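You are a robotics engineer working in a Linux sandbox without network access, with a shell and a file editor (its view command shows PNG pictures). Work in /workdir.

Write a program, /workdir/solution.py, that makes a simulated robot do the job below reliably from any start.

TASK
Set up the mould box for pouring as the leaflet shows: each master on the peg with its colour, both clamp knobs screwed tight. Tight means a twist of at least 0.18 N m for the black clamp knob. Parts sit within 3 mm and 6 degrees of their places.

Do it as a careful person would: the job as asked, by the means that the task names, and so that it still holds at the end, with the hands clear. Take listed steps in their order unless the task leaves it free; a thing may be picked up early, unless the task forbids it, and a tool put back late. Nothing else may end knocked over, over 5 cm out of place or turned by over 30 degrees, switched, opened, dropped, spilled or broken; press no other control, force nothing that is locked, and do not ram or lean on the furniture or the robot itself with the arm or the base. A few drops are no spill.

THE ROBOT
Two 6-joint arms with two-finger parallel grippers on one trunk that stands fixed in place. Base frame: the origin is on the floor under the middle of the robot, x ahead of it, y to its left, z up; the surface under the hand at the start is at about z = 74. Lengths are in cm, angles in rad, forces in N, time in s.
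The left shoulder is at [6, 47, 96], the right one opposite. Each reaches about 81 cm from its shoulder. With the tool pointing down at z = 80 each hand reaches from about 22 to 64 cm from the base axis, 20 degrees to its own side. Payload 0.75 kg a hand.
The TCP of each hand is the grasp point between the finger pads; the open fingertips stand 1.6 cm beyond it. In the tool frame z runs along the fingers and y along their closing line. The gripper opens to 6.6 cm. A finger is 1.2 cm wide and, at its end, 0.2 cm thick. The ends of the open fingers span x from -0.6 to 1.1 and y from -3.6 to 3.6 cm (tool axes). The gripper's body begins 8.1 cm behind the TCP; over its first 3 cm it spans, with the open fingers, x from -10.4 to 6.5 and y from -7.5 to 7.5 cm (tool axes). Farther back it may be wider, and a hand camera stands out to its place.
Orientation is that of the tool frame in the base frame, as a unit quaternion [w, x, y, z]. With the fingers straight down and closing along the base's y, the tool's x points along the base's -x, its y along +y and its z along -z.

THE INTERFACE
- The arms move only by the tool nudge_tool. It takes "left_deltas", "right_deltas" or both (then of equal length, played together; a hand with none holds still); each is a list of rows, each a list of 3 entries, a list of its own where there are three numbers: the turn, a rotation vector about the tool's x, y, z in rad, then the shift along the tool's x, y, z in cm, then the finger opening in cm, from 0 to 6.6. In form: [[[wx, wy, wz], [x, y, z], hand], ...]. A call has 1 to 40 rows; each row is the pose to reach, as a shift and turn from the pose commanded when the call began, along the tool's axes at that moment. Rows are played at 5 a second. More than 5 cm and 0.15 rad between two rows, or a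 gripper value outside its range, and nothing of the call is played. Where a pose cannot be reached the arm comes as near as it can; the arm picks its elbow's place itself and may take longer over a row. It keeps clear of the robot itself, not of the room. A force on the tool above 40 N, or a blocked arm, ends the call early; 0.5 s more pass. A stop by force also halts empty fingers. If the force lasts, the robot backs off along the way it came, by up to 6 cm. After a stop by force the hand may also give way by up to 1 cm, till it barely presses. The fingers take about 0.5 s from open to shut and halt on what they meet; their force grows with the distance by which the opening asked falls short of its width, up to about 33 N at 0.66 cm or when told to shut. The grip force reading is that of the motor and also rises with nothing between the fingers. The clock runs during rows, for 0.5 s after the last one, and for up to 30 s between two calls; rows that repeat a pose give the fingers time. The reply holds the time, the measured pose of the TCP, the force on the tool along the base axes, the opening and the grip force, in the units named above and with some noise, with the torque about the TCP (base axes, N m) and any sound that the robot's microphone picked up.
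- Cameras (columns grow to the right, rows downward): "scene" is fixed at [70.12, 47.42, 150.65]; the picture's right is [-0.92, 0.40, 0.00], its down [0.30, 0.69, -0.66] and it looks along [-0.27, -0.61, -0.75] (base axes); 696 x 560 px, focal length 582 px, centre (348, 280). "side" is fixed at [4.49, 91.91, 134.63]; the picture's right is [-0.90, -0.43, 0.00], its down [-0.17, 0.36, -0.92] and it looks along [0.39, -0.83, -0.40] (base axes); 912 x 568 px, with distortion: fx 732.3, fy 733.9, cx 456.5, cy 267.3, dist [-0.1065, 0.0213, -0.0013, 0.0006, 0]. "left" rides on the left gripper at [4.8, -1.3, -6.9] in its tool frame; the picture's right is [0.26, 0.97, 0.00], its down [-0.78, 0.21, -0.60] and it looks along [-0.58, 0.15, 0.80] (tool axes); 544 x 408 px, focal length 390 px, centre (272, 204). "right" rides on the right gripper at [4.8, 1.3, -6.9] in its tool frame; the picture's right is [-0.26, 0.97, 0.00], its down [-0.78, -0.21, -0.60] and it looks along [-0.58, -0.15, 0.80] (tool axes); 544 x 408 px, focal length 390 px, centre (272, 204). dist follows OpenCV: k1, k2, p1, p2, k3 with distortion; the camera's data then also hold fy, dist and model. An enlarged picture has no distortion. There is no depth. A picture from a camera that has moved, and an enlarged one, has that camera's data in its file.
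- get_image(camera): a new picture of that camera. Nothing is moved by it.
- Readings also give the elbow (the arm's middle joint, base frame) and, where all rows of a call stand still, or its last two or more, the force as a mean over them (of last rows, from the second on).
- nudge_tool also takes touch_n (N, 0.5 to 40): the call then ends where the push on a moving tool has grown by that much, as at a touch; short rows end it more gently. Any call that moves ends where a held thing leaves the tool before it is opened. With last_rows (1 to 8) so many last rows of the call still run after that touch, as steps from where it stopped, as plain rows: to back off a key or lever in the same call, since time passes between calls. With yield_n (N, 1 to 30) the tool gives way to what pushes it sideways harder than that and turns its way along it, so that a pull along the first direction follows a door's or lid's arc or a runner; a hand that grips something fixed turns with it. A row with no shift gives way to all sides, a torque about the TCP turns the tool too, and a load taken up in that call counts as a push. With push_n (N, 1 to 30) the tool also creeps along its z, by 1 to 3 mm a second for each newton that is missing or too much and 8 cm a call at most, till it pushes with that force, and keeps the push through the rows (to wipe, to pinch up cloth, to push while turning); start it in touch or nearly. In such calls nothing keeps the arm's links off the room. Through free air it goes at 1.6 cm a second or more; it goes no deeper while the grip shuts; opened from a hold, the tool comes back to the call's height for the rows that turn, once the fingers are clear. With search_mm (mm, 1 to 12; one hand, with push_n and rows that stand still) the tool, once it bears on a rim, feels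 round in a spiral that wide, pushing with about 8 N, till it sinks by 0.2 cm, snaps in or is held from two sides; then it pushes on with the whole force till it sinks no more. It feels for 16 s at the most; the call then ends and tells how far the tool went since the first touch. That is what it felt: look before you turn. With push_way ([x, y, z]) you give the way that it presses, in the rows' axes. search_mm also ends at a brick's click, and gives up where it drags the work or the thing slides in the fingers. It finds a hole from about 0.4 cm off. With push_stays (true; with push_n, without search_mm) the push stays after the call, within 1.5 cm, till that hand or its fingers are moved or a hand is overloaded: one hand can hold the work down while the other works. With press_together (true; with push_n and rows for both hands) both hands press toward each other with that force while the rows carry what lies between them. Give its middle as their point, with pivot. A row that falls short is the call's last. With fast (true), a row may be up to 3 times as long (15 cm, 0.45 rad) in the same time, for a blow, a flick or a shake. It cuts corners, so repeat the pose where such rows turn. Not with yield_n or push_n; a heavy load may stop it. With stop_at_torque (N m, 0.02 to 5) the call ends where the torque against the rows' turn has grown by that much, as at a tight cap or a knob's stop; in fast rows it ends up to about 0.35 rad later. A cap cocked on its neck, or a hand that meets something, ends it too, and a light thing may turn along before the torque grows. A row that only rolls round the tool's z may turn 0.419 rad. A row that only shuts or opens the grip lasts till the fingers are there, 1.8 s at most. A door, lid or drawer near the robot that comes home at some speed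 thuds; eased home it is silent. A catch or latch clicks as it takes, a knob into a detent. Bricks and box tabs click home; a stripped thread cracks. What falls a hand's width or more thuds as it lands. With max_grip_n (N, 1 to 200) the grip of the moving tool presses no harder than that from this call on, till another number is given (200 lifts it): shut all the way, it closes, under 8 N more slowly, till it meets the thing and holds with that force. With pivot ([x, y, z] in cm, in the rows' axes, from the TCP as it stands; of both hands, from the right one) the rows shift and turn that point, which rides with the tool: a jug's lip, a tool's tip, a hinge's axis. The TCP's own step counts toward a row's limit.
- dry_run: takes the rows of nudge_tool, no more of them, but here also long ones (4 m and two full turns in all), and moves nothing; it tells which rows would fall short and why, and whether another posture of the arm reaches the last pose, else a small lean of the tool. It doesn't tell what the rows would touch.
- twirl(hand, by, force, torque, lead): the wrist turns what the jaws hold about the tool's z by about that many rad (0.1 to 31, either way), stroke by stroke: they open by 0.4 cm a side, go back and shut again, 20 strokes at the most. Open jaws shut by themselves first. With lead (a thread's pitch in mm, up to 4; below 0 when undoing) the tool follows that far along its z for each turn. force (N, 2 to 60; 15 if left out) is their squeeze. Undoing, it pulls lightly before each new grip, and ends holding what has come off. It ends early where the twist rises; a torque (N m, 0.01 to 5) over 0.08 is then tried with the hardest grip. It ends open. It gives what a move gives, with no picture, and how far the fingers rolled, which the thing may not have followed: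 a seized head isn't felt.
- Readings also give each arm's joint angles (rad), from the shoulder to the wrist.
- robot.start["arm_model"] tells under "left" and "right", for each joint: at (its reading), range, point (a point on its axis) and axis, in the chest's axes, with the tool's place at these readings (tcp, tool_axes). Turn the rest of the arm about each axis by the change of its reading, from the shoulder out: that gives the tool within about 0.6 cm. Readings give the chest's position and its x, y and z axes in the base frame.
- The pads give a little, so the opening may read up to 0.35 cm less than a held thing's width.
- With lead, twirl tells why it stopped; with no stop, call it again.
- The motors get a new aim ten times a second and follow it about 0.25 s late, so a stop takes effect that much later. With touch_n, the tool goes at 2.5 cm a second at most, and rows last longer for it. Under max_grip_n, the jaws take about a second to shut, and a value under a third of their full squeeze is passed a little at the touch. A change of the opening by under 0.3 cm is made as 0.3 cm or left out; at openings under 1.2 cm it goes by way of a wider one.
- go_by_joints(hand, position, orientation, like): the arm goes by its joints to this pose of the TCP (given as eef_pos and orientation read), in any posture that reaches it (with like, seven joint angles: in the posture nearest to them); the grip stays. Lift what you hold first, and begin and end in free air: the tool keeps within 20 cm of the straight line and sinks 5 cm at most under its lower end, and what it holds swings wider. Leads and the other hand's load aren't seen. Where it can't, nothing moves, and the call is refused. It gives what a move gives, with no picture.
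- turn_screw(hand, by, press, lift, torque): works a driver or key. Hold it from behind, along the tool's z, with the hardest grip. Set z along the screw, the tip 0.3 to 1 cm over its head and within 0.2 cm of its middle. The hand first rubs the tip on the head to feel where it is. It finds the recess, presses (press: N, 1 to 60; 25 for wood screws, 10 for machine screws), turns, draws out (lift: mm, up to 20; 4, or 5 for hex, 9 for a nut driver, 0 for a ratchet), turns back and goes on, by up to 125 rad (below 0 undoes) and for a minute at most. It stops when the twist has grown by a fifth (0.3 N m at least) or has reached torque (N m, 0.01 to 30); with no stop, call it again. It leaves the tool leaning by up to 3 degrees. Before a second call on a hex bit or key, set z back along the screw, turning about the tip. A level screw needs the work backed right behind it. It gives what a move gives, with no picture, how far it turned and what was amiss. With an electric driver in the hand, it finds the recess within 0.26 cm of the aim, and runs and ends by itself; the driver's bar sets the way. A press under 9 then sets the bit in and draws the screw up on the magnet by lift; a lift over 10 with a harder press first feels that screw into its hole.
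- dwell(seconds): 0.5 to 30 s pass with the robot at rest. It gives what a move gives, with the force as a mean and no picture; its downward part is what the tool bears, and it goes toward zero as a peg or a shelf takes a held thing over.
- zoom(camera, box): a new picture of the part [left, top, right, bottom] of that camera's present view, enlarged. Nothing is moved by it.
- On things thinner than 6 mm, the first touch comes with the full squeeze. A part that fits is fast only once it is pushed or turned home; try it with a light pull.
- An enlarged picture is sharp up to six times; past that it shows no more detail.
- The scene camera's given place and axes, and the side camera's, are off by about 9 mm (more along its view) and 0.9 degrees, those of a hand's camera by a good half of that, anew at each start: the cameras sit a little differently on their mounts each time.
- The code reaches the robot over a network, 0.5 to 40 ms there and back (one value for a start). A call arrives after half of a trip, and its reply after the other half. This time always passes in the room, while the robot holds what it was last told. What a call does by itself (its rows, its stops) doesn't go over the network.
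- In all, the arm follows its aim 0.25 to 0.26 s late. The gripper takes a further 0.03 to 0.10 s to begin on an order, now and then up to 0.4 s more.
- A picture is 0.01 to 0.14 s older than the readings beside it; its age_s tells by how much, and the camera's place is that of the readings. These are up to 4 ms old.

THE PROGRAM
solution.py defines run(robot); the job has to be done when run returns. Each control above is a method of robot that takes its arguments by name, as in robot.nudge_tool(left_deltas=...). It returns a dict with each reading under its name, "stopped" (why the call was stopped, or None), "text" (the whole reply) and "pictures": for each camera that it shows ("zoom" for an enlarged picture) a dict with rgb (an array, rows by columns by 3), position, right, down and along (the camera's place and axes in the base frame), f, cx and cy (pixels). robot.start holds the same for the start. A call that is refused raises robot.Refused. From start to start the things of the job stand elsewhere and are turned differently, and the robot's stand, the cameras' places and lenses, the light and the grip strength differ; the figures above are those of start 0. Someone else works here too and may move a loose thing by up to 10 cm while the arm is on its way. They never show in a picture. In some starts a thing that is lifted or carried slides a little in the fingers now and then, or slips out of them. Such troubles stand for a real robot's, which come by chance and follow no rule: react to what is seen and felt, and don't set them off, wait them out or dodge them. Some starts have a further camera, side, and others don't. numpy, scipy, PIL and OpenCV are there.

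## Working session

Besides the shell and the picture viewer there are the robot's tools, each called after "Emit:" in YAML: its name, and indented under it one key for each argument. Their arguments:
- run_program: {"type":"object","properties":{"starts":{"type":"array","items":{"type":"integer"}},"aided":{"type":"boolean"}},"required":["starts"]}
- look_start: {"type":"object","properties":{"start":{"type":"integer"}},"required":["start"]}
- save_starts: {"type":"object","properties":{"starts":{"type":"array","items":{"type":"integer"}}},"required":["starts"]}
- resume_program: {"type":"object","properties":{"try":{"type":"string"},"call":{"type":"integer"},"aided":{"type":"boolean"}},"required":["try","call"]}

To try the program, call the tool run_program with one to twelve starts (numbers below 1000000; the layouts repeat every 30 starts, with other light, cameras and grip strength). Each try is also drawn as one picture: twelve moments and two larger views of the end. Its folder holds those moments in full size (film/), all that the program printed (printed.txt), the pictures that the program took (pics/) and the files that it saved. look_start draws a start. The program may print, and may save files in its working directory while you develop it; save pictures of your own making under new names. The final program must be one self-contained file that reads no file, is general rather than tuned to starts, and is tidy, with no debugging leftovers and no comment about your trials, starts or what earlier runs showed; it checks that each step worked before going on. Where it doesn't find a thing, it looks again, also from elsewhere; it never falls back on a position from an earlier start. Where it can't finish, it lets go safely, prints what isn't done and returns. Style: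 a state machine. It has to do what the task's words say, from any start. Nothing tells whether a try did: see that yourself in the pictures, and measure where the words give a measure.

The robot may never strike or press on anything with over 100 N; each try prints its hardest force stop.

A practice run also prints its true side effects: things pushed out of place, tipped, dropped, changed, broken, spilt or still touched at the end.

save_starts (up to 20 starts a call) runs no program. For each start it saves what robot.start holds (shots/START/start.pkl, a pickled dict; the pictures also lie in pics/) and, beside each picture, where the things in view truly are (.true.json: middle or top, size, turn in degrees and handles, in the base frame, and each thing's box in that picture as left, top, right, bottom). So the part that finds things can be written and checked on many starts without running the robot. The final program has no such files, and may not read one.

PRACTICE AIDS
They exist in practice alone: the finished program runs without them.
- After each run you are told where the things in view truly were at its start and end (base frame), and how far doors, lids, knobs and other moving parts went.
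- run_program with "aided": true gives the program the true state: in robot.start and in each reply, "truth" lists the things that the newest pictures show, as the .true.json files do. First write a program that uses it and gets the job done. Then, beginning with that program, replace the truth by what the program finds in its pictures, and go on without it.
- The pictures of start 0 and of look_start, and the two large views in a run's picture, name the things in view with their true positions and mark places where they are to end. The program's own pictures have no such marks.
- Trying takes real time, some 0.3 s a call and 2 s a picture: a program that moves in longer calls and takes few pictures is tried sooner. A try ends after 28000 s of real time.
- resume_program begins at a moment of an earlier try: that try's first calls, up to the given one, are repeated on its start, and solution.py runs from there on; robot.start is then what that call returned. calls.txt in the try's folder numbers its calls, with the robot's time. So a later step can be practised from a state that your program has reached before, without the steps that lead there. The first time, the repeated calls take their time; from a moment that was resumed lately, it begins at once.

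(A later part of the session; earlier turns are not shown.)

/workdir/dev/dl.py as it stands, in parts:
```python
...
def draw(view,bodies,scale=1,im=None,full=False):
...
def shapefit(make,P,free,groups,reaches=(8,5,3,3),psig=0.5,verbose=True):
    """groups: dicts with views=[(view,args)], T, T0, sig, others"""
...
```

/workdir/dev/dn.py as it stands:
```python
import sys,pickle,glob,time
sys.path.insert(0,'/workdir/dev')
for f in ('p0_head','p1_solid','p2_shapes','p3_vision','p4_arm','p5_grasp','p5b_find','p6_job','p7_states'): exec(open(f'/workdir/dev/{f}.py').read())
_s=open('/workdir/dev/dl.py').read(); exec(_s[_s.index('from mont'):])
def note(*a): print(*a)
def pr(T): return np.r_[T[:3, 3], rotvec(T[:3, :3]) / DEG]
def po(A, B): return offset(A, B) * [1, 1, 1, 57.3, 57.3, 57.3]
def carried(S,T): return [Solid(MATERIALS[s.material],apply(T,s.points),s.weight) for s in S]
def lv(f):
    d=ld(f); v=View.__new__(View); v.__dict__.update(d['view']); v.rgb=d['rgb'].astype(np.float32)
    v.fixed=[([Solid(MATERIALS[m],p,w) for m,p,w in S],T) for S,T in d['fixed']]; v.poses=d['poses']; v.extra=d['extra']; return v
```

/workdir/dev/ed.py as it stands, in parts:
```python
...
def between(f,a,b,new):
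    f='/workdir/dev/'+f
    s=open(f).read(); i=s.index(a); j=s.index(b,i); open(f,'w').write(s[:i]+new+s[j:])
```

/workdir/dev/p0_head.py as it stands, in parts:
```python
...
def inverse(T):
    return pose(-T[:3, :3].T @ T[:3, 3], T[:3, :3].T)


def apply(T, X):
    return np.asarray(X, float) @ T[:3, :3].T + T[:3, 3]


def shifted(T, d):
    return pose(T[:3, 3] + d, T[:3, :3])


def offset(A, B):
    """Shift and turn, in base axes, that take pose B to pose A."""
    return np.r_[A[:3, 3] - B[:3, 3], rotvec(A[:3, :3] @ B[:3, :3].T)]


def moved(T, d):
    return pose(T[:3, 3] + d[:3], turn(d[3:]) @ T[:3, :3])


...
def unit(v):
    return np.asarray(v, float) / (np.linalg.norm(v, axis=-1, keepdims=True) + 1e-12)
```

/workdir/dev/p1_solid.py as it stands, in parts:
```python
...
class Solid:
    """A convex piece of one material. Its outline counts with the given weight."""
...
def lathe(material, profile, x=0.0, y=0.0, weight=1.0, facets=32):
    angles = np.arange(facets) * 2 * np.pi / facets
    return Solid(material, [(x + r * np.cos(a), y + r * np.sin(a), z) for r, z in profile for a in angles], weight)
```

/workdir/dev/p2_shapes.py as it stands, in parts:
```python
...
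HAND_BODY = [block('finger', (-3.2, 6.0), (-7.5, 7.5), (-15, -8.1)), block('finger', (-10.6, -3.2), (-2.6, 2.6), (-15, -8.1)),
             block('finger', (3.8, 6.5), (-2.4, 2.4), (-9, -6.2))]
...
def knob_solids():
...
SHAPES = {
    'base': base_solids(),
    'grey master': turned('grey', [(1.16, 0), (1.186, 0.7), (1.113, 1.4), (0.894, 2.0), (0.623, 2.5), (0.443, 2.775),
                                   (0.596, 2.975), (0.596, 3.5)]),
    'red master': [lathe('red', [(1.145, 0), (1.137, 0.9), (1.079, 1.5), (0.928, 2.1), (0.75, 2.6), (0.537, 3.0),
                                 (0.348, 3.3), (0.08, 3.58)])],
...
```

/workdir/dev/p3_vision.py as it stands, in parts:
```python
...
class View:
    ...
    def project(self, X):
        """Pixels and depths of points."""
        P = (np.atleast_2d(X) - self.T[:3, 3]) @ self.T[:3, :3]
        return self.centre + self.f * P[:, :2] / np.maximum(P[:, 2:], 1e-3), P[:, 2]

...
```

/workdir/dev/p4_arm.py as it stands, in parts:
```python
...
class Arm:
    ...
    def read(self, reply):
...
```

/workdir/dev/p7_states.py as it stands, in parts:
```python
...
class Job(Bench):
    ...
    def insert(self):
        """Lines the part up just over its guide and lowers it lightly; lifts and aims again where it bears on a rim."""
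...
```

View /workdir/pics/a.png

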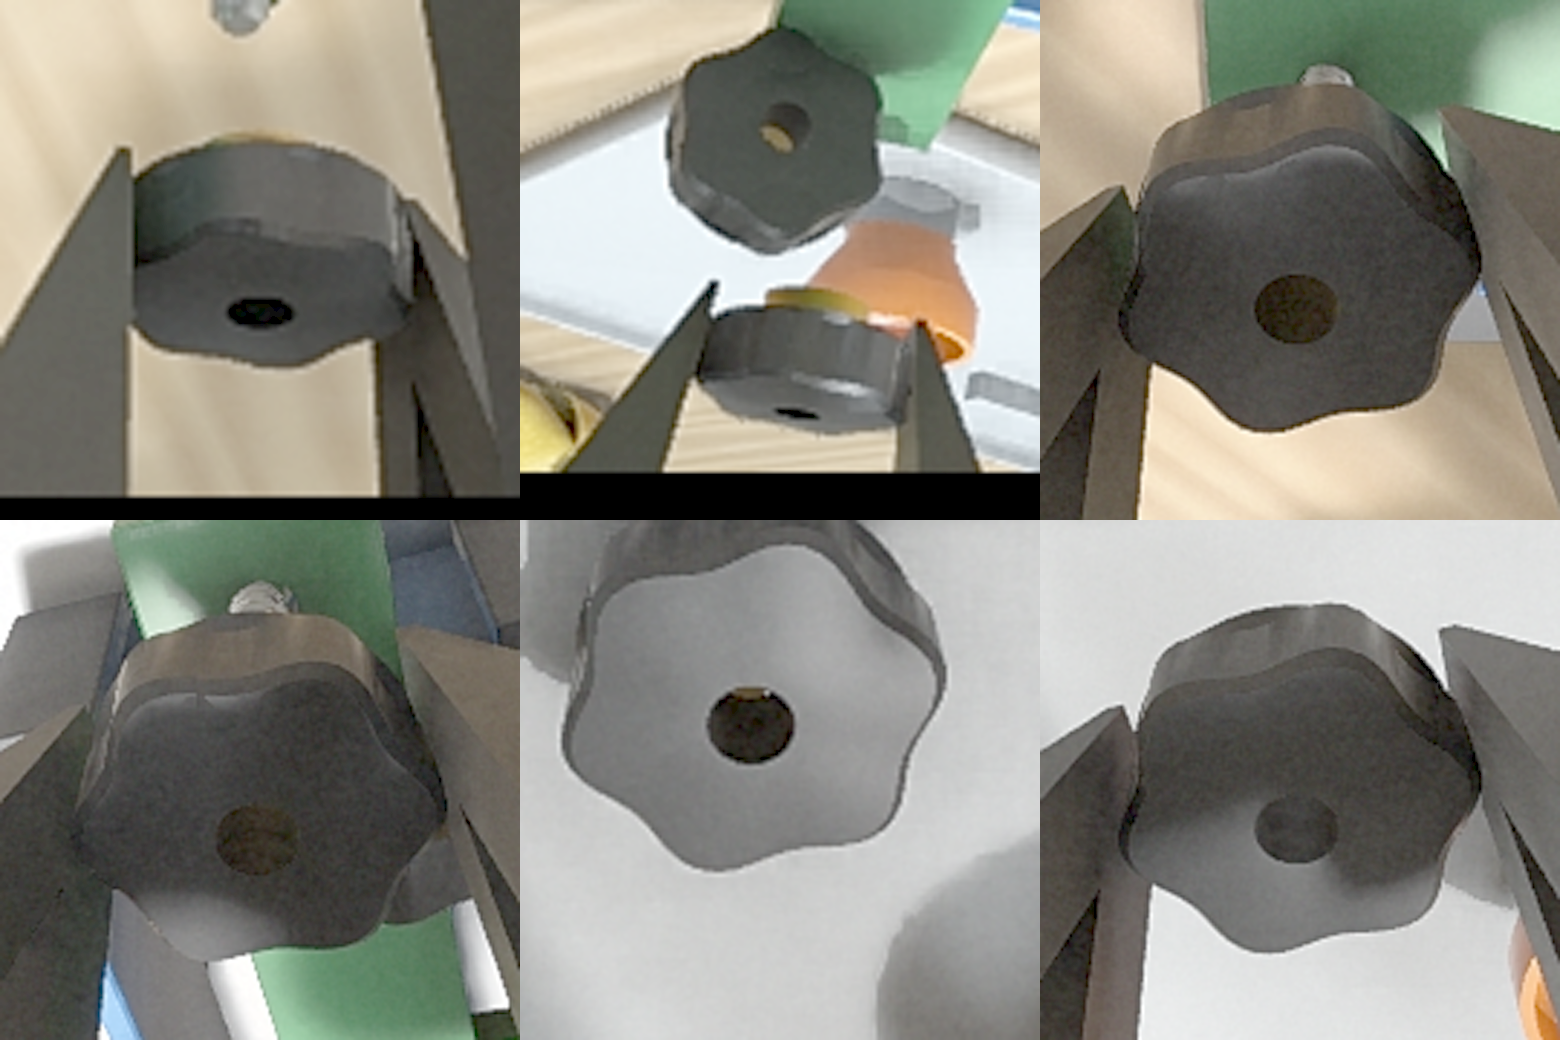

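```bash
cd /workdir; cat > dev/m2.py <<'E'
exec(open('/workdir/dev/dn.py').read())
def make(P,*a):
    zs=[P['z0'],P['z1'],P['z2']]
    S=[lathe('black',[(P['v0'],zs[0]),(P['v1'],zs[1]),(P['v1']-P['c'],zs[2])])]
    def ring(k,v,l,z): return [((v+(l-v)*s)*np.cos(a+n*np.pi/3),(v+(l-v)*s)*np.sin(a+n*np.pi/3),z) for n in (k,k+3) for a,s in ((-0.4,P['s0']),(-0.22,P['s1']),(-0.08,1),(0.08,1),(0.22,P['s1']),(0.4,P['s0']))]
    for k in range(3): S.append(Solid('black',ring(k,P['v0'],P['l0'],zs[0])+ring(k,P['v1'],P['l1'],zs[1])+ring(k,P['v1']-P['c'],P['l1']-P['c'],zs[2])))
    return S
P=dict(z0=0.45,z1=1.48,z2=1.6,v0=1.25,l0=1.36,v1=1.27,l1=1.46,c=0.08,s0=0.18,s1=0.66)
G=[]
import re
for run in ('027_start40','027_start41','027_start51','028_start40','028_start41','028_start51','030_start47'):
    L=open(f'runs/{run}/log.txt').read().split('\n')
    fs=sorted(glob.glob(f'runs/{run}/v*.pkl')); on=False; n=0
    for f in fs:
        name=f.split('_')[-1][:-4]
        if name=='knob': on=True; n=0
        n+=1
        if on and n<8 and name in('knob','held','far'):
            v=lv(f); T=v.poses[0]; S=make(P)
            if name=='far': v.fixed=v.fixed[:1]
            best=None
            for dz in ((0,-.5,.5,-1) if name=='far' else (0,)):
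              for yaw in (0,.35,-.35):
                F=Fit([v],S,T,[.5,.5,.5,.01,.01,.3],(),WIDE,start=moved(T,np.array([0,0,dz,0,0,yaw])))
                if best is None or F.support>best.support: best=F
            if best.support>(0.6 if name=='far' else 0.7) and best.count>30:
                G.append(dict(views=[(v,())],T=best.T,T0=T,sig=[.5,.5,.5,.01,.01,.5],name=name)); print(name[0],round(best.support,2),end=' ')
print(len(G))
P=shapefit(make,P,['z0','z1','v0','l0','v1','c','s0','s1'],G,psig=0.2)
ims=[]
for g in [g for g in G if g['name']=='far'][:6]+G[:6]:
    v=g['views'][0][0]; im=draw(v,[(make(P),g['T'])],3); c=(v.project(apply(g['T'],[0,0,.9]))[0][0]*3).astype(int); h=int(3*v.f*2/v.project(g['T'][:3,3])[1][0])
    ims.append(cv2.resize(np.pad(im,((500,500),(500,500),(0,0)))[c[1]+500-h:c[1]+500+h,c[0]+500-h:c[0]+500+h],(380,380)))
ims+=[ims[0]*0]*(-len(ims)%4)
cv2.imwrite('pics/a.png',np.vstack([np.hstack(ims[i:i+4]) for i in range(0,len(ims),4)]))
for name in('knob','held','far'): print(name,np.mean([offset(g['T'],g['T0'])[:3] for g in G if g['name']==name],0))
E
python3 dev/m2.py
```

```text
k 0.88 k 0.8 h 0.85 k 1.0 k 0.72 h 0.84 k 0.98 k 0.84 h 0.82 f 0.77 k 0.94 h 0.78 k 0.92 k 0.74 h 0.83 f 0.84 k 0.9 h 0.83 f 0.95 k 0.98 h 0.84 f 0.75 k 0.92 h 0.79 f 0.65 k 0.96 k 0.72 h 0.84 k 0.76 k 0.86 h 0.9 f 0.81 k 0.88 h 0.82 f 0.67 35
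reach 8 support 0.878 rms 0.488
reach 5 support 0.886 rms 0.443
reach 3 support 0.887 rms 0.430
reach 3 support 0.887 rms 0.432
z0=0.604(±0.02), z1=1.525(±0.02), v0=1.366, l0=1.415, v1=1.278, c=0.064(±0.02), s0=0.063(±0.02), s1=0.606(±0.02)
knob [-0.15 -0.02  0.31]
held [-0.1  -0.01  0.18]
far [-0.07  0.07 -0.03]
```

View /workdir/pics/a.png

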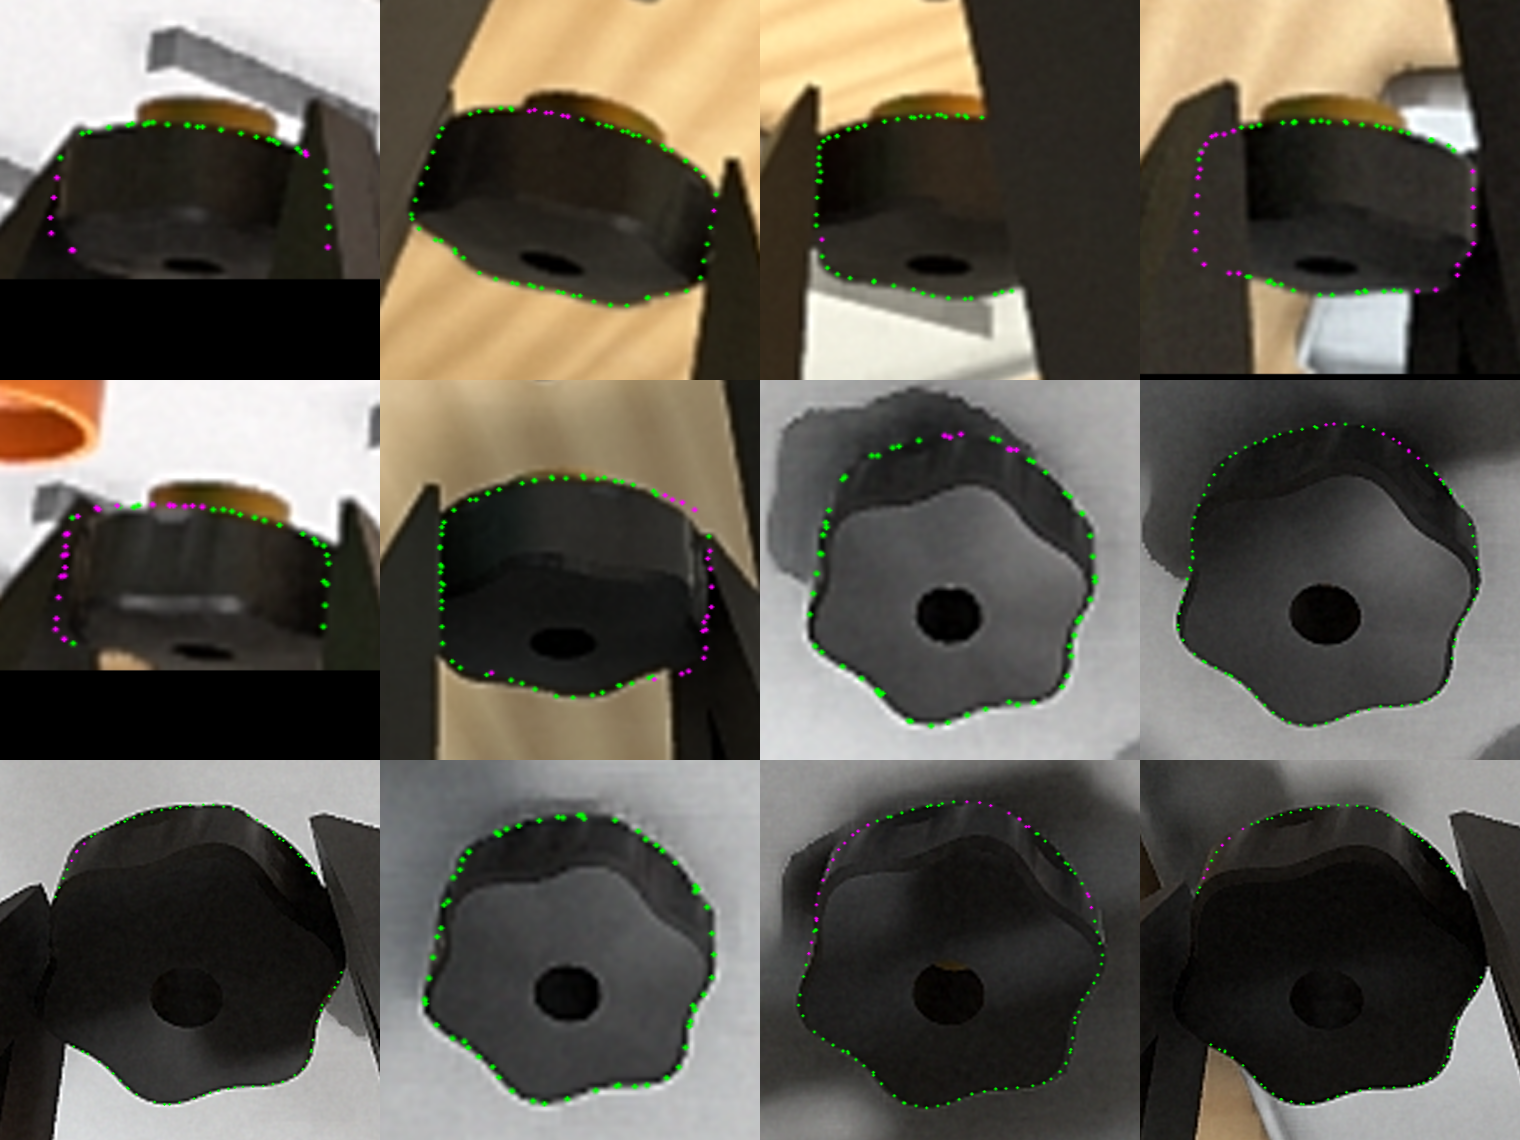

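```bash
cd /workdir; cat >> dev/m2.py <<'E'
print(np.array([g['T'][2,3] for g in G if g['name']=='knob']))
E
python3 dev/m2.py | tail -1
python3 - <<'E'
import sys; sys.path.insert(0,'/workdir/dev')
from ed import *
import os; os.chdir('/workdir/dev')
between('p2_shapes.py','def knob_solids():',"# A part's frame",'''def knob_solids():
    """A brass hub under a grip that is round below and has six lobes on top."""
    rings = [(0.6, 1.366, 1.415), (1.525, 1.278, 1.46), (1.6, 1.214, 1.396)]
    lobe = [(-0.4, 0.06), (-0.22, 0.61), (-0.08, 1), (0.08, 1), (0.22, 0.61), (0.4, 0.06)]
    solids = [lathe('black', [(valley, z) for z, valley, _ in rings])]
    for k in range(3):
        points = [(valley + share * (tip - valley), a + n * np.pi / 3, z)
                  for z, valley, tip in rings for n in (k, k + 3) for a, share in lobe]
        solids.append(Solid('black', [(r * np.cos(a), r * np.sin(a), z) for r, a, z in points]))
    return solids + [lathe('steel', [(0.68, 0), (0.68, 0.6)], weight=0, facets=12)]


''')
E
cat dev/ed.py; grep -n -A3 "return solids + \[lathe('steel', \[(0.68" dev/p2_shapes.py
cat > dev/m3.py <<'E'
exec(open('/workdir/dev/dn.py').read())
def pairs(run):
    fs=sorted(glob.glob(f'/workdir/runs/{run}/v*.pkl'))
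    L=[l for l in open(f'/workdir/runs/{run}/log.txt') if ' measure ' in l]
    k=0
    for i,f in enumerate(fs):
        if f.endswith('_far.pkl') and fs[i-1].endswith('_base.pkl'):
            kind=' '.join(w for w in L[k].split('[')[0].split()[2:] if w[0].isalpha()); k+=1
            yield f[-12:-8],kind,lv(fs[i-1]),lv(f),lv(fs[i+1])
def assembly(n): return BASE+[s.moved(STEPS[k][1],0.2) for k in range(n) for s in SHAPES[STEPS[k][0]]]
if __name__=='__main__':
  R=[]
  for run in sys.argv[1:]:
    for name,kind,far,far2,near in list(pairs(run))[::2]:
        n=len(far2.poses)-2; A=assembly(n); part=(SHAPES[kind],far2.poses[0]); Bf=far.poses[0]
        S,H=far.fixed[1]; fingers=near.fixed[0][0]; far.fixed=[far.fixed[0],(HAND_BODY,H)]
        a=Fit([far],fingers,H,[.5,.5,.5,.004,.004,.004],[(A,Bf),part,PLATFORM],(30,*WIDE))
        D=H@inverse(a.T); cov=4*np.linalg.inv(a.information)+np.diag(np.square([.1,.1,.1,.003,.003,.003]))
        cov=np.linalg.inv(np.linalg.inv(cov)+np.diag(1/np.square([.5,.5,.5,.01,.01,.01])))
        b=Fit([near],A,D@Bf,cov,[part],WIDE)
        d=offset(b.T@inverse(D@Bf)@H,H)[:3]@far.T[:3,:3]
        print(run[-2:],name,kind[:9].ljust(9),'hand %.2f %3d'%(a.support,a.count),offset(H,a.T)[:3],'near %.2f %3d'%(b.support,b.count),d,'old',offset(b.T,far2.poses[1])[:3])
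E
python3 dev/m3.py 030_start47 030_start46
```

```text
[74.52 74.39 74.47 74.26 74.72 74.52 74.65 74.46 74.53 74.43 74.42 74.68 74.38 74.4  74.47 74.38 74.4 ]
def sub(f,a,b,n=1):
    f='/workdir/dev/'+f
    s=open(f).read(); assert s.count(a)>=1,(f,a); open(f,'w').write(s.replace(a,b) if n==0 else s.replace(a,b,n))
def between(f,a,b,new):
    f='/workdir/dev/'+f
    s=open(f).read(); i=s.index(a); j=s.index(b,i); open(f,'w').write(s[:i]+new+s[j:])
58:    return solids + [lathe('steel', [(0.68, 0), (0.68, 0.6)], weight=0, facets=12)]
59-
60-
61-# A part's frame: origin in the middle of its underside, z up, x along its length.
47 v020 grey mast hand 0.51  88 [ 0.    0.47 -0.03] near 0.98 266 [-0.14 -0.12 -0.58] old [-0.  0.  0.]
47 v030 yellow ma hand 0.84 105 [ 0.24  0.6  -0.43] near 0.94 321 [ 0.1   0.31 -1.12] old [-0. -0.  0.]
47 v043 red maste hand 0.61  92 [-0.07  0.17  0.54] near 0.94 284 [-0.05 -0.23  0.  ] old [-0.  0.  0.]
47 v049 red maste hand 0.69 121 [-0.2   1.2  -0.22] near 0.26 311 [ 0.25  0.03 -0.39] old [-0.41  0.69 -0.4 ]
47 v059 long wall hand 0.65  52 [ 0.    0.29 -0.09] near 0.88 207 [-0.09 -0.02 -0.59] old [-0.  0.  0.]
47 v069 long wall hand 0.99  72 [-0.13  0.22  0.09] near 0.80 336 [-0.1  -0.   -0.46] old [-0.02  0.    0.02]
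47 v075 long wall hand 0.91  76 [-0.11  0.21  0.19] near 0.79 390 [-0.08 -0.02 -0.42] old [-0.01  0.    0.01]
47 v085 short wal hand 0.68  90 [0.27 0.43 0.42] near 0.28 311 [ 0.02  0.05 -0.08] old [0.44 0.45 0.14]
47 v095 short wal hand 0.49  51 [ 0.16 -0.07  0.05] near 0.82 475 [ 0.25  0.17 -0.49] old [ 0.   -0.   -0.01]
47 v101 short wal hand 0.68 102 [0.11 0.52 0.14] near 0.83 514 [-0.2  -0.01 -0.77] old [0.   0.04 0.05]
47 v111 cross     hand 0.65  52 [-0.14 -0.77  0.24] near 0.16 255 [ 0.05  0.16 -0.36] old [-0.12 -0.49 -0.08]
47 v121 knob      hand 0.80  44 [ 0.04 -0.64  0.67] near 0.62 199 [ 0.01 -0.01 -0.54] old [ 0.18 -0.29  0.96]
47 v127 knob      hand 0.81  70 [-0.08 -1.25  0.64] near 0.11 166 [ 0.01  0.03 -0.02] old [-0.06 -1.23  0.68]
46 v036 grey mast hand 0.42  43 [-0.04  0.12  0.13] near 0.89 369 [ 0.09  0.01 -0.32] old [-0. -0.  0.]
46 v046 yellow ma hand 0.44 100 [0.26 0.66 0.31] near 0.98 354 [-0.02 -0.37 -0.78] old [-0.    0.    0.01]
46 v056 red maste hand 0.51  79 [-0.3   0.51  0.36] near 0.91 366 [-0.12 -0.29 -0.53] old [-0.    0.    0.01]
46 v068 long wall hand 0.61  46 [-0.25  0.33  0.26] near 0.96 281 [-0.25  0.04 -0.25] old [-0.02  0.02  0.04]
46 v074 long wall hand 0.56  48 [-0.27  0.31  0.25] near 0.94 367 [-0.26  0.06 -0.3 ] old [-0.02  0.    0.02]
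46 v084 long wall hand 0.96  70 [0.05 0.23 0.2 ] near 0.83 257 [-0.02  0.05 -0.3 ] old [-0.01  0.01  0.06]
46 v094 short wal hand 0.62  65 [0.1  0.21 0.45] near 0.90 341 [-0.07 -0.11 -0.12] old [0.   0.01 0.03]
46 v100 short wal hand 0.65 113 [0.27 0.32 0.46] near 0.88 450 [-0.02 -0.31 -0.21] old [0.   0.01 0.02]
46 v110 short wal hand 0.72 104 [-0.04  0.06  0.05] near 0.96 177 [-0.16  0.07 -0.37] old [-0.01 -0.    0.02]
46 v116 short wal hand 0.85  61 [-0.04  0.11  0.03] near 0.82 191 [-0.17  0.05 -0.38] old [-0.01 -0.    0.02]
46 v122 short wal hand 0.82  49 [-0.11  0.09  0.04] near 0.71 179 [-0.15  0.04 -0.32] old [-0.02 -0.01  0.06]
46 v128 short wal hand 0.76  82 [-0.1   0.14 -0.02] near 0.62 250 [-0.16  0.01 -0.35] old [-0.15 -0.18  0.19]
46 v134 short wal hand 0.00   0 [0. 0. 0.] near 0.76 703 [ 0.19  0.19 -0.09] old [-0. -0.  0.]
```

```bash
cd /workdir; cat > dev/m4.py <<'E'
exec(open('/workdir/dev/m3.py').read().split("if __name__")[0])
import re
def info(run):
    L=open(f'/workdir/runs/{run}/log.txt').read().split('\n'); out=[]; state=''
    for i,l in enumerate(L):
        if ' == ' in l: state=l.split()[2]
        if ' measure ' in l: out.append((state,L[i+1]))
    return out
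for run in sys.argv[1:]:
    skew={}; print(run)
    for (name,kind,far,far2,near),(state,nxt) in zip(pairs(run),info(run)):
        n=len(far2.poses)-2; A=assembly(n); P=far2.poses[0]; part=(SHAPES[kind],P); Bf=far.poses[0]; side=n<7
        guess=shifted(Bf,skew.get(side,0)); spread=[.3,.3,.3,.006,.006,.006]
        fit=Fit([near],A,guess,spread,[part,PLATFORM],WIDE); s0=fit.support
        if fit.support<0.75: fit=max([fit]+[Fit([near],A,guess,spread,[part,PLATFORM],WIDE,shifted(guess,d)) for d in 0.6*np.vstack([np.eye(3),-np.eye(3)])],key=lambda f:f.support)
        B=guess
        if fit.support>0.55: B=fit.T; skew[side]=B[:3,3]-Bf[:3,3]
        D=B@inverse(Bf); far.T=D@far.T; far.fixed[0]=far.fixed[0][0],D@far.fixed[0][1]
        box=[(BASE,B)]+[(SHAPES[STEPS[k][0]],B@STEPS[k][1]) for k in range(n)]+[PLATFORM]
        half=KINDS[kind].half; ray=unit(P[:3,3]-near.T[:3,3])
        S=np.diag(np.square([.3,.3,.3,.03,.03,.03] if half else [.1,.1,.1,.004,.004,.1 if kind=='knob' else 1e-3])); S[:3,:3]+=.35**2*np.outer(ray,ray)
        fs=[Fit([far,near],SHAPES[kind],P,S,box,WIDE,shifted(P,ray*d)) for d in ((0,) if half else (0,-.5,.5))]; f=max(fs,key=lambda f:f.support)
        nf=len(f.outlines[0].points) if len(f.outlines)==2 else 0
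        seat=STEPS[n][1] if n<11 else np.eye(4)
        if not half or fit.support<.7 or state=='check':
            print(name,state[:3],kind[:6].ljust(6),'near %.2f %.2f %3d'%(s0,fit.support,fit.count),B[:3,3]-Bf[:3,3],'far %.2f %2d nr %.2f'%(f.hits[:nf].mean() if nf else 0,nf,f.hits[nf:].mean()),(inverse(B@seat)@f.T)[:3,3],'old',(inverse(far2.poses[1]@seat)@P)[:3,3],nxt[nxt.index('true')+5:][:20] if 'true' in nxt else '')
E
python3 dev/m4.py 030_start47 028_start40 2>&1 | sed 's/  */ /g;s/\[ /[/g;s/ \]/]/g'
```

```text
030_start47
v020 ins grey m near 0.99 0.99 266 [-0.24 -0.05 0.1] far 0.76 50 nr 0.87 [0.07 -0.01 2.34] old [0.07 -0.01 2.34] 
v023 che grey m near 0.97 0.97 289 [-0.22 -0.07 0.11] far 0.81 52 nr 0.77 [0.05 -0.02 0.07] old [0.05 -0.03 0.07] [0.02 -0.06 0. 
v030 ins yellow near 0.94 0.94 322 [-0.48 -0.1 0.26] far 1.00 34 nr 0.78 [0.3 0.32 2.45] old [0.29 0.33 2.45] 
v033 che yellow near 0.97 0.97 342 [-0.43 -0.07 0.28] far 0.87 31 nr 0.92 [-0.04 -0.04 0.17] old [-0.03 -0.02 0.14] [0.12 -0.04 0. 
v043 ins red ma near 0.92 0.92 288 [-0.05 0.05 0.34] far 0.83 23 nr 0.75 [0.13 -0. 2.13] old [-0.11 -0.01 2.42] 
v046 ins red ma near 0.88 0.88 254 [0.02 0.13 0.38] far 0.83 6 nr 0.95 [0.17 -0.02 0.38] old [0.14 -0.02 0.41] [0.22 -0.01 0.1
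v049 che red ma near 0.86 0.86 332 [0.05 0.14 0.4] far 1.00 28 nr 1.00 [-0.05 0.04 0.17] old [-0.05 0.04 0.17] [0. 0. 0. -0.
v062 che long w near 0.96 0.96 277 [-0.3 -0.28 0.15] far 0.94 67 nr 0.97 [0.06 0.13 -0.] old [0.05 0.11 -0.] [-0.06 -0.08 0. 
v075 che long w near 0.79 0.79 389 [-0.23 -0.16 0.36] far 0.91 56 nr 0.67 [-0.03 0.09 -0.02] old [-0.02 -0.02 -0.01] [0.08 0.06 
v088 che short near 0.83 0.83 359 [-0.18 -0.12 0.34] far 0.76 41 nr 0.89 [-0.03 -0.2 0.05] old [-0.02 -0.2 0.05] [-0. 0.03 
v101 che short near 0.84 0.84 514 [-0.08 -0.15 0.44] far 0.95 20 nr 0.94 [-0.14 -0.16 -0.12] old [-0.15 -0.13 -0.13] [-0.07 -0.1 
v114 che cross near 0.83 0.83 426 [0.17 -0.2 0.74] far 0.86 237 nr 0.71 [0.04 0.03 0.08] old [0.04 0.03 0.08] [0. 0. -0. 
v121 ins knob near 0.63 0.64 190 [0.18 -0.3 0.97] far 0.87 30 nr 0.96 [0.23 -0.23 2.91] old [0.54 -0.16 3.81] 
v124 ins knob near 0.60 0.60 244 [0.2 -0.26 0.97] far 0.44 39 nr 0.27 [-0.61 0.43 0.56] old [-0.28 0.6 1.39] 
v127 ins knob near 0.54 0.54 255 [0.2 -0.26 0.97] far 0.49 43 nr 0.16 [-0.66 0.56 0.47] old [-0.45 0.68 0.88] [0.61 0.9 -0.4
v137 ins knob near 0.84 0.84 503 [-0. 0.16 -0.01] far 0.85 34 nr 0.61 [0.14 -0.05 2.92] old [0.14 -0.03 2.91] 
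028_start40
Traceback (most recent call last):
 File "/workdir/dev/m4.py", line 12, in <module>
 n=len(far2.poses)-2; A=assembly(n); P=far2.poses[0]; part=(SHAPES[kind],P); Bf=far.poses[0]; side=n<7
 ~~~~~~^^^^^^
KeyError: 'near base'
```

```bash
cd /workdir; W=170 ./l 030_start46 440 600 | awk '/plan short/{n++} n==2' | grep -v ' base \|trim\|search' | head -36; ./v 030_start46 4 450 110 111 113 114 116 117 122 123
```

```text
(no output)
```

View /workdir/pics/a.png

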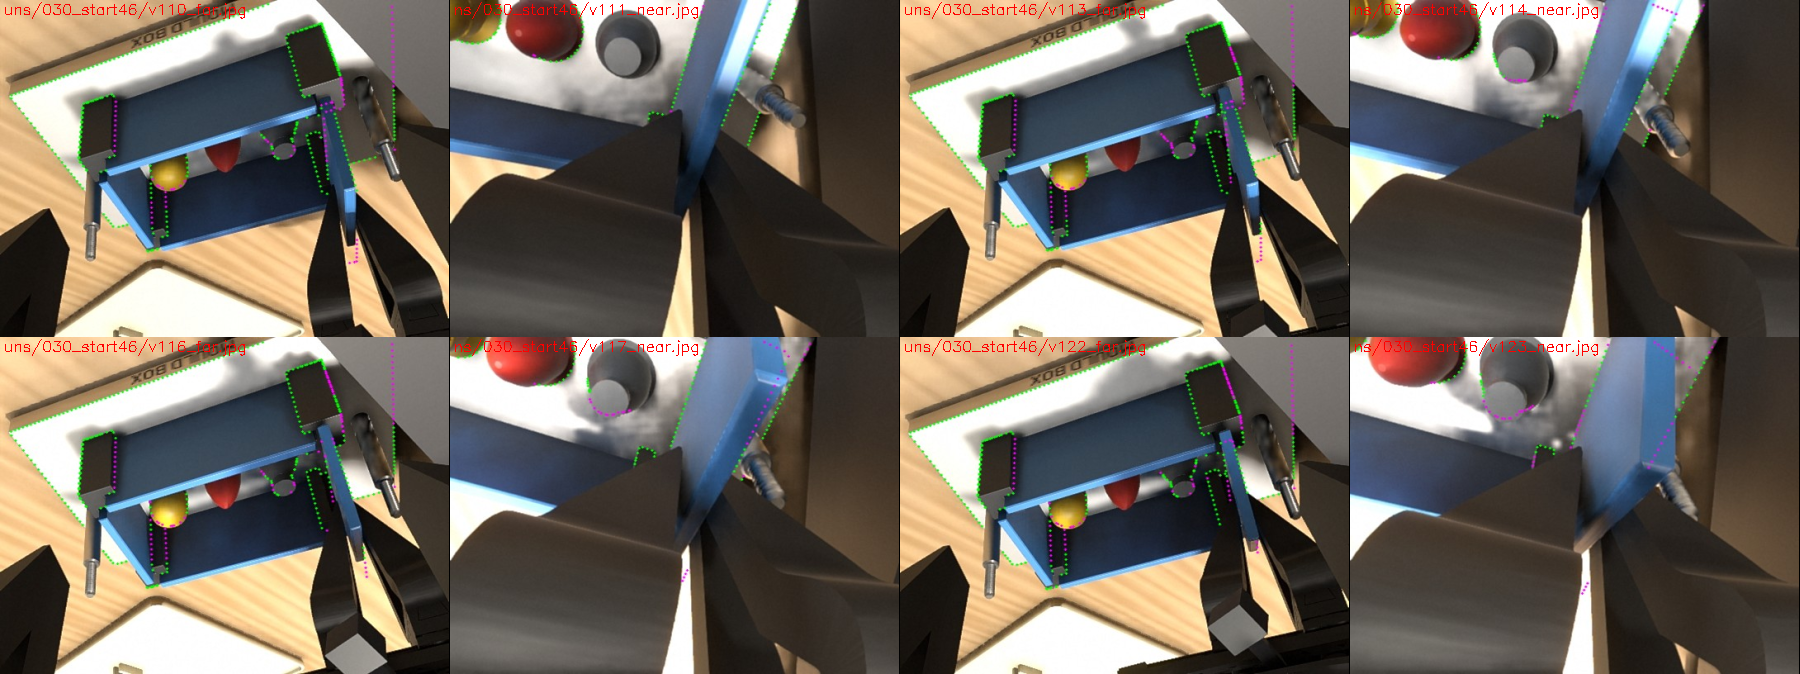

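```bash
cd /workdir; W=170 ./l 030_start46 0 999 | awk '/plan short/{n++} n==2' | grep -v ' base \|trim\|search\|==' | head -24;  ./v 030_start46 3 600 103 104 105 107 108 110
```

```text
 441.5 plan short wall left tip [1.3 0. 3.] way [-0.21 0. -0.98] lean [0. 0. 0.] 56.303
 452.0 see short wall 0.932 74 [-0.49 0.04 -0.02 -0.06 5.16 0.13]
 453.5 see short wall 0.98 98 [0.19 0.08 -0.05 0.13 -3. -0.37]
 456.9 at grasp [-0.01 0.06 -0.06 0.23 0.12 0.18] width 0.38
 459.2 in hand 0.38 0.859 71 [-0.04 -0. 0.05 0.01 -0.22 0.35]
 459.2 seat [-6.04 0. 0. 0. 0. 90.] 1.0
 466.9 measure short wall 0.768 138 [0.13 0.31 0.4 0.18 0.61 0.33]
 477.1 again [0.25 -0.19 3.92 0.04 0.07 -0.9] [-1.7, 6.1, 7.2]
 478.1 PECK short wall 0 [0. 0.] [-0.15 -0.18 5.15 -0.78 0.56 -0.45] -> [0.35 -0.17 3.6 0.32 -0.1 -0.98] [-0.8, 6.0, 8.6]
 478.1 measure short wall 0.75 124 [0.11 0.13 0.56 -2.68 2.28 -2.49]
 478.1 SEEN [0.52 -0.19 4.11 1.05 3.3 -3.58] depth [0.15 0.51] true [-0.25 -0.24 3.3 0. 0. 179.]
 482.9 again [-0.03 -0.05 4.17 -0.19 -0.07 -0.55] [-1.2, 4.7, 10.3]
 483.8 PECK short wall 1 [-0. 0.] [-0.11 -0.16 4.93 -0.48 0.27 -0.] -> [0.05 -0.02 3.9 0.08 -0.22 -0.82] [-0.9, 7.4, 8.7]
 483.8 slid? 0.631 0.724 [-0.25 -0.28 -0.44 -6.34 2.93 2.04]
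 483.8 measure short wall 0.631 130 [0.13 0.08 0.44 -2.22 1.7 -1.96]
 483.8 SEEN [0.18 -0.09 4.36 0.53 2.56 -2.79] depth [-0.05 0.22] true [-0.88 -0.13 3.1 -0. -0. -178.]
 488.9 again [0.15 0.08 4.03 0.42 -0.59 -0.28] [-1.1, 4.5, 7.2]
 489.8 PECK short wall 2 [0. -0.] [-0.11 -0.12 4.81 -0.48 0.14 -0.04] -> [0.23 0.11 3.81 0.57 -0.8 -0.27] [-2.0, 3.6, 8.5]
 489.8 slid? 0.605 0.648 [-0.17 -0.3 -0.08 -4.37 2.24 0.57]
 489.8 measure short wall 0.605 119 [-0.03 -0.16 0.54 -1.47 -0.21 0.76]
 489.8 SEEN [0.08 0.04 4.34 -0.26 0.46 0.52] depth [0.07 0.12] true [-0.84 0.01 2.5 -0. -0. -176.]
 505.7 PECK short wall 3 [0.03 0.03] [-0.23 -0.32 6.4 0.16 -1.04 -0.3] -> [0.17 0.04 4.35 1.81 -2.56 -0.43] [-2.1, 5.0, 7.9]
 505.7 slid? 0.636 0.672 [-0.28 -0.47 -0.17 -6.6 3.57 0.99]
 505.7 measure short wall 0.636 121 [0.02 -0.05 0.25 -1.27 0.21 -0.09]
```

View /workdir/pics/a.png

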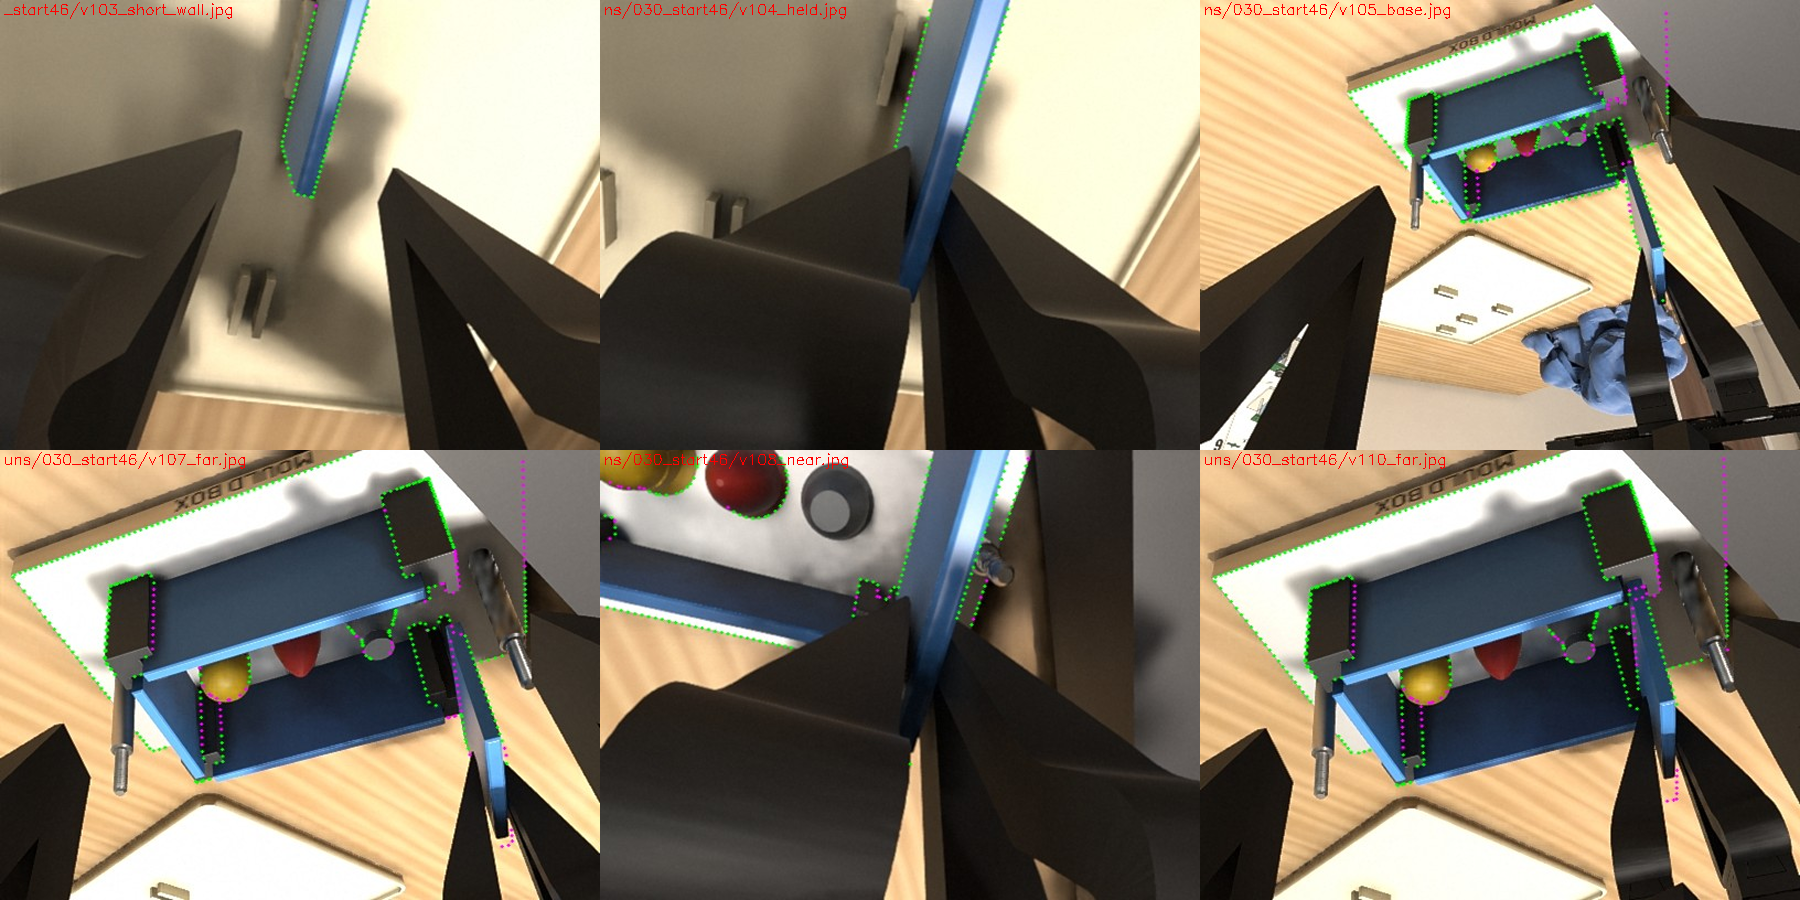

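```bash
cd /workdir; for r in runs/0[0-3][0-9]_*; do [ -f $r/log.txt ] || continue; n=$(grep -c 'STOPPED.*left the' $r/log.txt); h=$(grep -c 'in hand' $r/log.txt); d=$(grep -c ' drag ' $r/log.txt); [ $((n+h+d)) -gt 0 ] && echo -n "${r:5}:d$d,s$n,h$h  "; done; echo; grep -h -B4 -A1 'STOPPED.*left the' runs/030*/log.txt runs/025*/log.txt | sed 's/  */ /g' | cut -c1-170 | head -50
```

```text
012_start1:d1,s0,h0  012_start2:d1,s0,h0  017_start2:d3,s0,h0  020_start2:d0,s0,h1  021_start2:d0,s0,h9  023_start2:d1,s0,h8  023_start31:d2,s1,h1  023_start36:d2,s1,h2  025_start40:d2,s1,h10  025_start41:d3,s0,h10  025_start42:d4,s2,h10  025_start43:d3,s1,h11  027_start40:d1,s0,h3  027_start41:d2,s0,h3  027_start51:d2,s2,h3  028_start40:d1,s0,h2  028_start41:d3,s1,h2  028_start51:d2,s1,h2  030_start44:d1,s0,h0  030_start45:d5,s3,h6  030_start46:d8,s1,h7  030_start47:d1,s0,h10  
 9.6 drag right [ -5.9 3.65 4.24 121.25 121.25 -12.17] [array([ 29.6 , -3. , 119.54]), array([ 28.6 , -0.3 , 159.95])]
 15.0 base 0.996 349 [0.65 0.3 0.54 4.62 1.21 0.3 ]
 15.0 learn right [-0. -0. 0.54 4.6 1.21 -0.05] chi 3.781
 18.4 post width 1.9 [ 0.14 0.17 -0.33 -0. 0.09 0.27]
 21.3 STOPPED nudge_tool stopped in row 9 (right hand): the held thing left the tool; the commanded pose is now the measured one
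 21.3 SETBACK stopped in row 9 (right hand): the held thing left the tool; the commanded pose is now the measured one
--
 30.9 drag right [ -5.55 3.68 4.2 0. 180. 0. ] [array([ 29.6 , -4.42, 109.69]), array([ 28.6 , -0.3 , 159.95])]
 37.9 base 0.987 490 [ 0.17 0.11 0.02 0.46 -0.9 0.19]
 37.9 learn right [ 0. 0. 0.02 0.46 -0.9 -0. ] chi 1.295
 41.2 post width 1.9 [ 0.05 -0.16 -0.01 -0.24 0.01 0.03]
 45.8 STOPPED nudge_tool stopped in row 17 (right hand): the held thing left the tool; the commanded pose is now the measured one
 45.8 SETBACK stopped in row 17 (right hand): the held thing left the tool; the commanded pose is now the measured one
--
 64.7 learn right [ 0. 0. 0.2 0.47 -0.72 -0. ] chi 2.235
 68.1 post width 1.9 [-0.06 -0.09 -0.33 0.01 0.06 0.17]
 70.5 dragged [ 1.27 -0.57 -0.39 -0.19 -0.67 -1.8 ] [5.8, 3.7, -5.5]
 71.4 dragged [ 0.22 -0.23 -0.37 -0.46 -0.42 -0.72] [4.6, 3.7, -7.8]
 77.1 STOPPED nudge_tool stopped in row 19 (right hand): the held thing left the tool; the commanded pose is now the measured one
 77.1 SETBACK stopped in row 19 (right hand): the held thing left the tool; the commanded pose is now the measured one
--
 16.1 learn right [ 0. -0. -0.16 -0.03 -0.29 0. ] chi 0.144
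 19.2 post width 1.9 [-0.29 0.06 -0.86 -0.52 0.64 0.35]
 23.6 dragged [ 1.9 -0.98 -0.9 -0.69 -0.58 -3.36] [7.5, 1.8, -0.1]
 24.8 dragged [ 0.39 -0.42 -0.7 -1.29 -0.23 -1.25] [3.0, -4.1, -3.0]
 28.6 STOPPED nudge_tool stopped in row 10 (right hand): the held thing left the tool; the commanded pose is now the measured one
 28.6 SETBACK stopped in row 10 (right hand): the held thing left the tool; the commanded pose is now the measured one
--
 502.3 tighten [ -0.92 0.38 -0.02 -0.72 3.88 -156.1 ] w 2.35 [-0.8, -4.0, 0.1] twist 0.099 q5 -2.192 true [ -0.08 0.05 0.5 0. 0. 118. ] [ 29.1 -0.6 -26. ]
 503.7 tighten [ -0.98 0.3 -0.01 -0.95 3.94 -160.23] w 2.32 [-2.3, -5.8, 2.3] twist 0.087 q5 -2.12 true [ 0.06 0.08 0.5 0. 0. 113. ] [ 29.2 -0.6 -26. ]
 504.9 tighten [ -1.07 0.26 -0.01 -1.33 3.9 -164.94] w 2.3 [2.3, -1.3, 1.9] twist 0.122 q5 -2.037 true [ 0.06 0.08 0.5 0. 0. 109. ] [ 29.2 -0.6 -26. ]
 506.2 tighten [ -1.27 0.15 -0.03 -1.58 3.97 -169.32] w 2.21 [1.1, -4.6, -0.5] twist 0.21 q5 -1.964 true [ 0.06 0.08 0.5 0. 0. 114. ] [ 28.9 -0.6 -27. ]
 507.3 STOPPED nudge_tool stopped in row 1 (right hand): the held thing left the tool; the commanded pose is now the measured one
 507.3 tighten [ -1.92 -0.17 -0.01 -1.65 3.51 -171.4 ] w 0.0 [2.1, 4.5, -0.1] twist -0.008 q5 -1.939 true [ 0.05 0. 0.5 0. 0. 160. ] [ 28.8 -0.6 -27. ]
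--
 11.9 drag right [ -5.9 3.65 4.24 121.25 121.25 -12.17] [array([ 29.6 , -3.38, 132.64]), array([ 28.6 , -0.3 , 159.95])]
 18.3 base 0.919 337 [1.21 0.65 0.58 4.75 4.66 0.51]
 18.3 learn right [0. 0. 0.58 4.7 4.66 0.01] chi 5.086
 21.8 post width 1.89 [ 0.09 -0.02 -0.55 -0.36 0.51 -0.04]
 24.5 STOPPED nudge_tool stopped in row 8 (right hand): the held thing left the tool; the commanded pose is now the measured one
 24.5 SETBACK stopped in row 8 (right hand): the held thing left the tool; the commanded pose is now the measured one
--
 41.3 learn right [ 0. 0. 0.45 1.31 -0.51 -0.01] chi 2.094
 44.7 post width 1.89 [-0.11 0.09 -0.36 -0.03 0.49 0. ]
 49.0 dragged [ 0.89 -0.91 -1.29 -0.83 -0.36 -0.02] [8.1, 3.3, -3.3]
 50.2 dragged [-0.33 -0.33 -1.21 -1.44 0.33 -0.28] [1.9, -0.2, -2.5]
 55.2 STOPPED nudge_tool stopped in row 15 (right hand): the held thing left the tool; the commanded pose is now the measured one
 55.2 SETBACK stopped in row 15 (right hand): the held thing left the tool; the commanded pose is now the measured one
--
 9.9 drag right [ 5.55 3.68 4.2 180. -0. 0. ] [array([ 29.6 , -3.26, 155.94]), array([ 28.6 , -0.3 , 159.95])]
```

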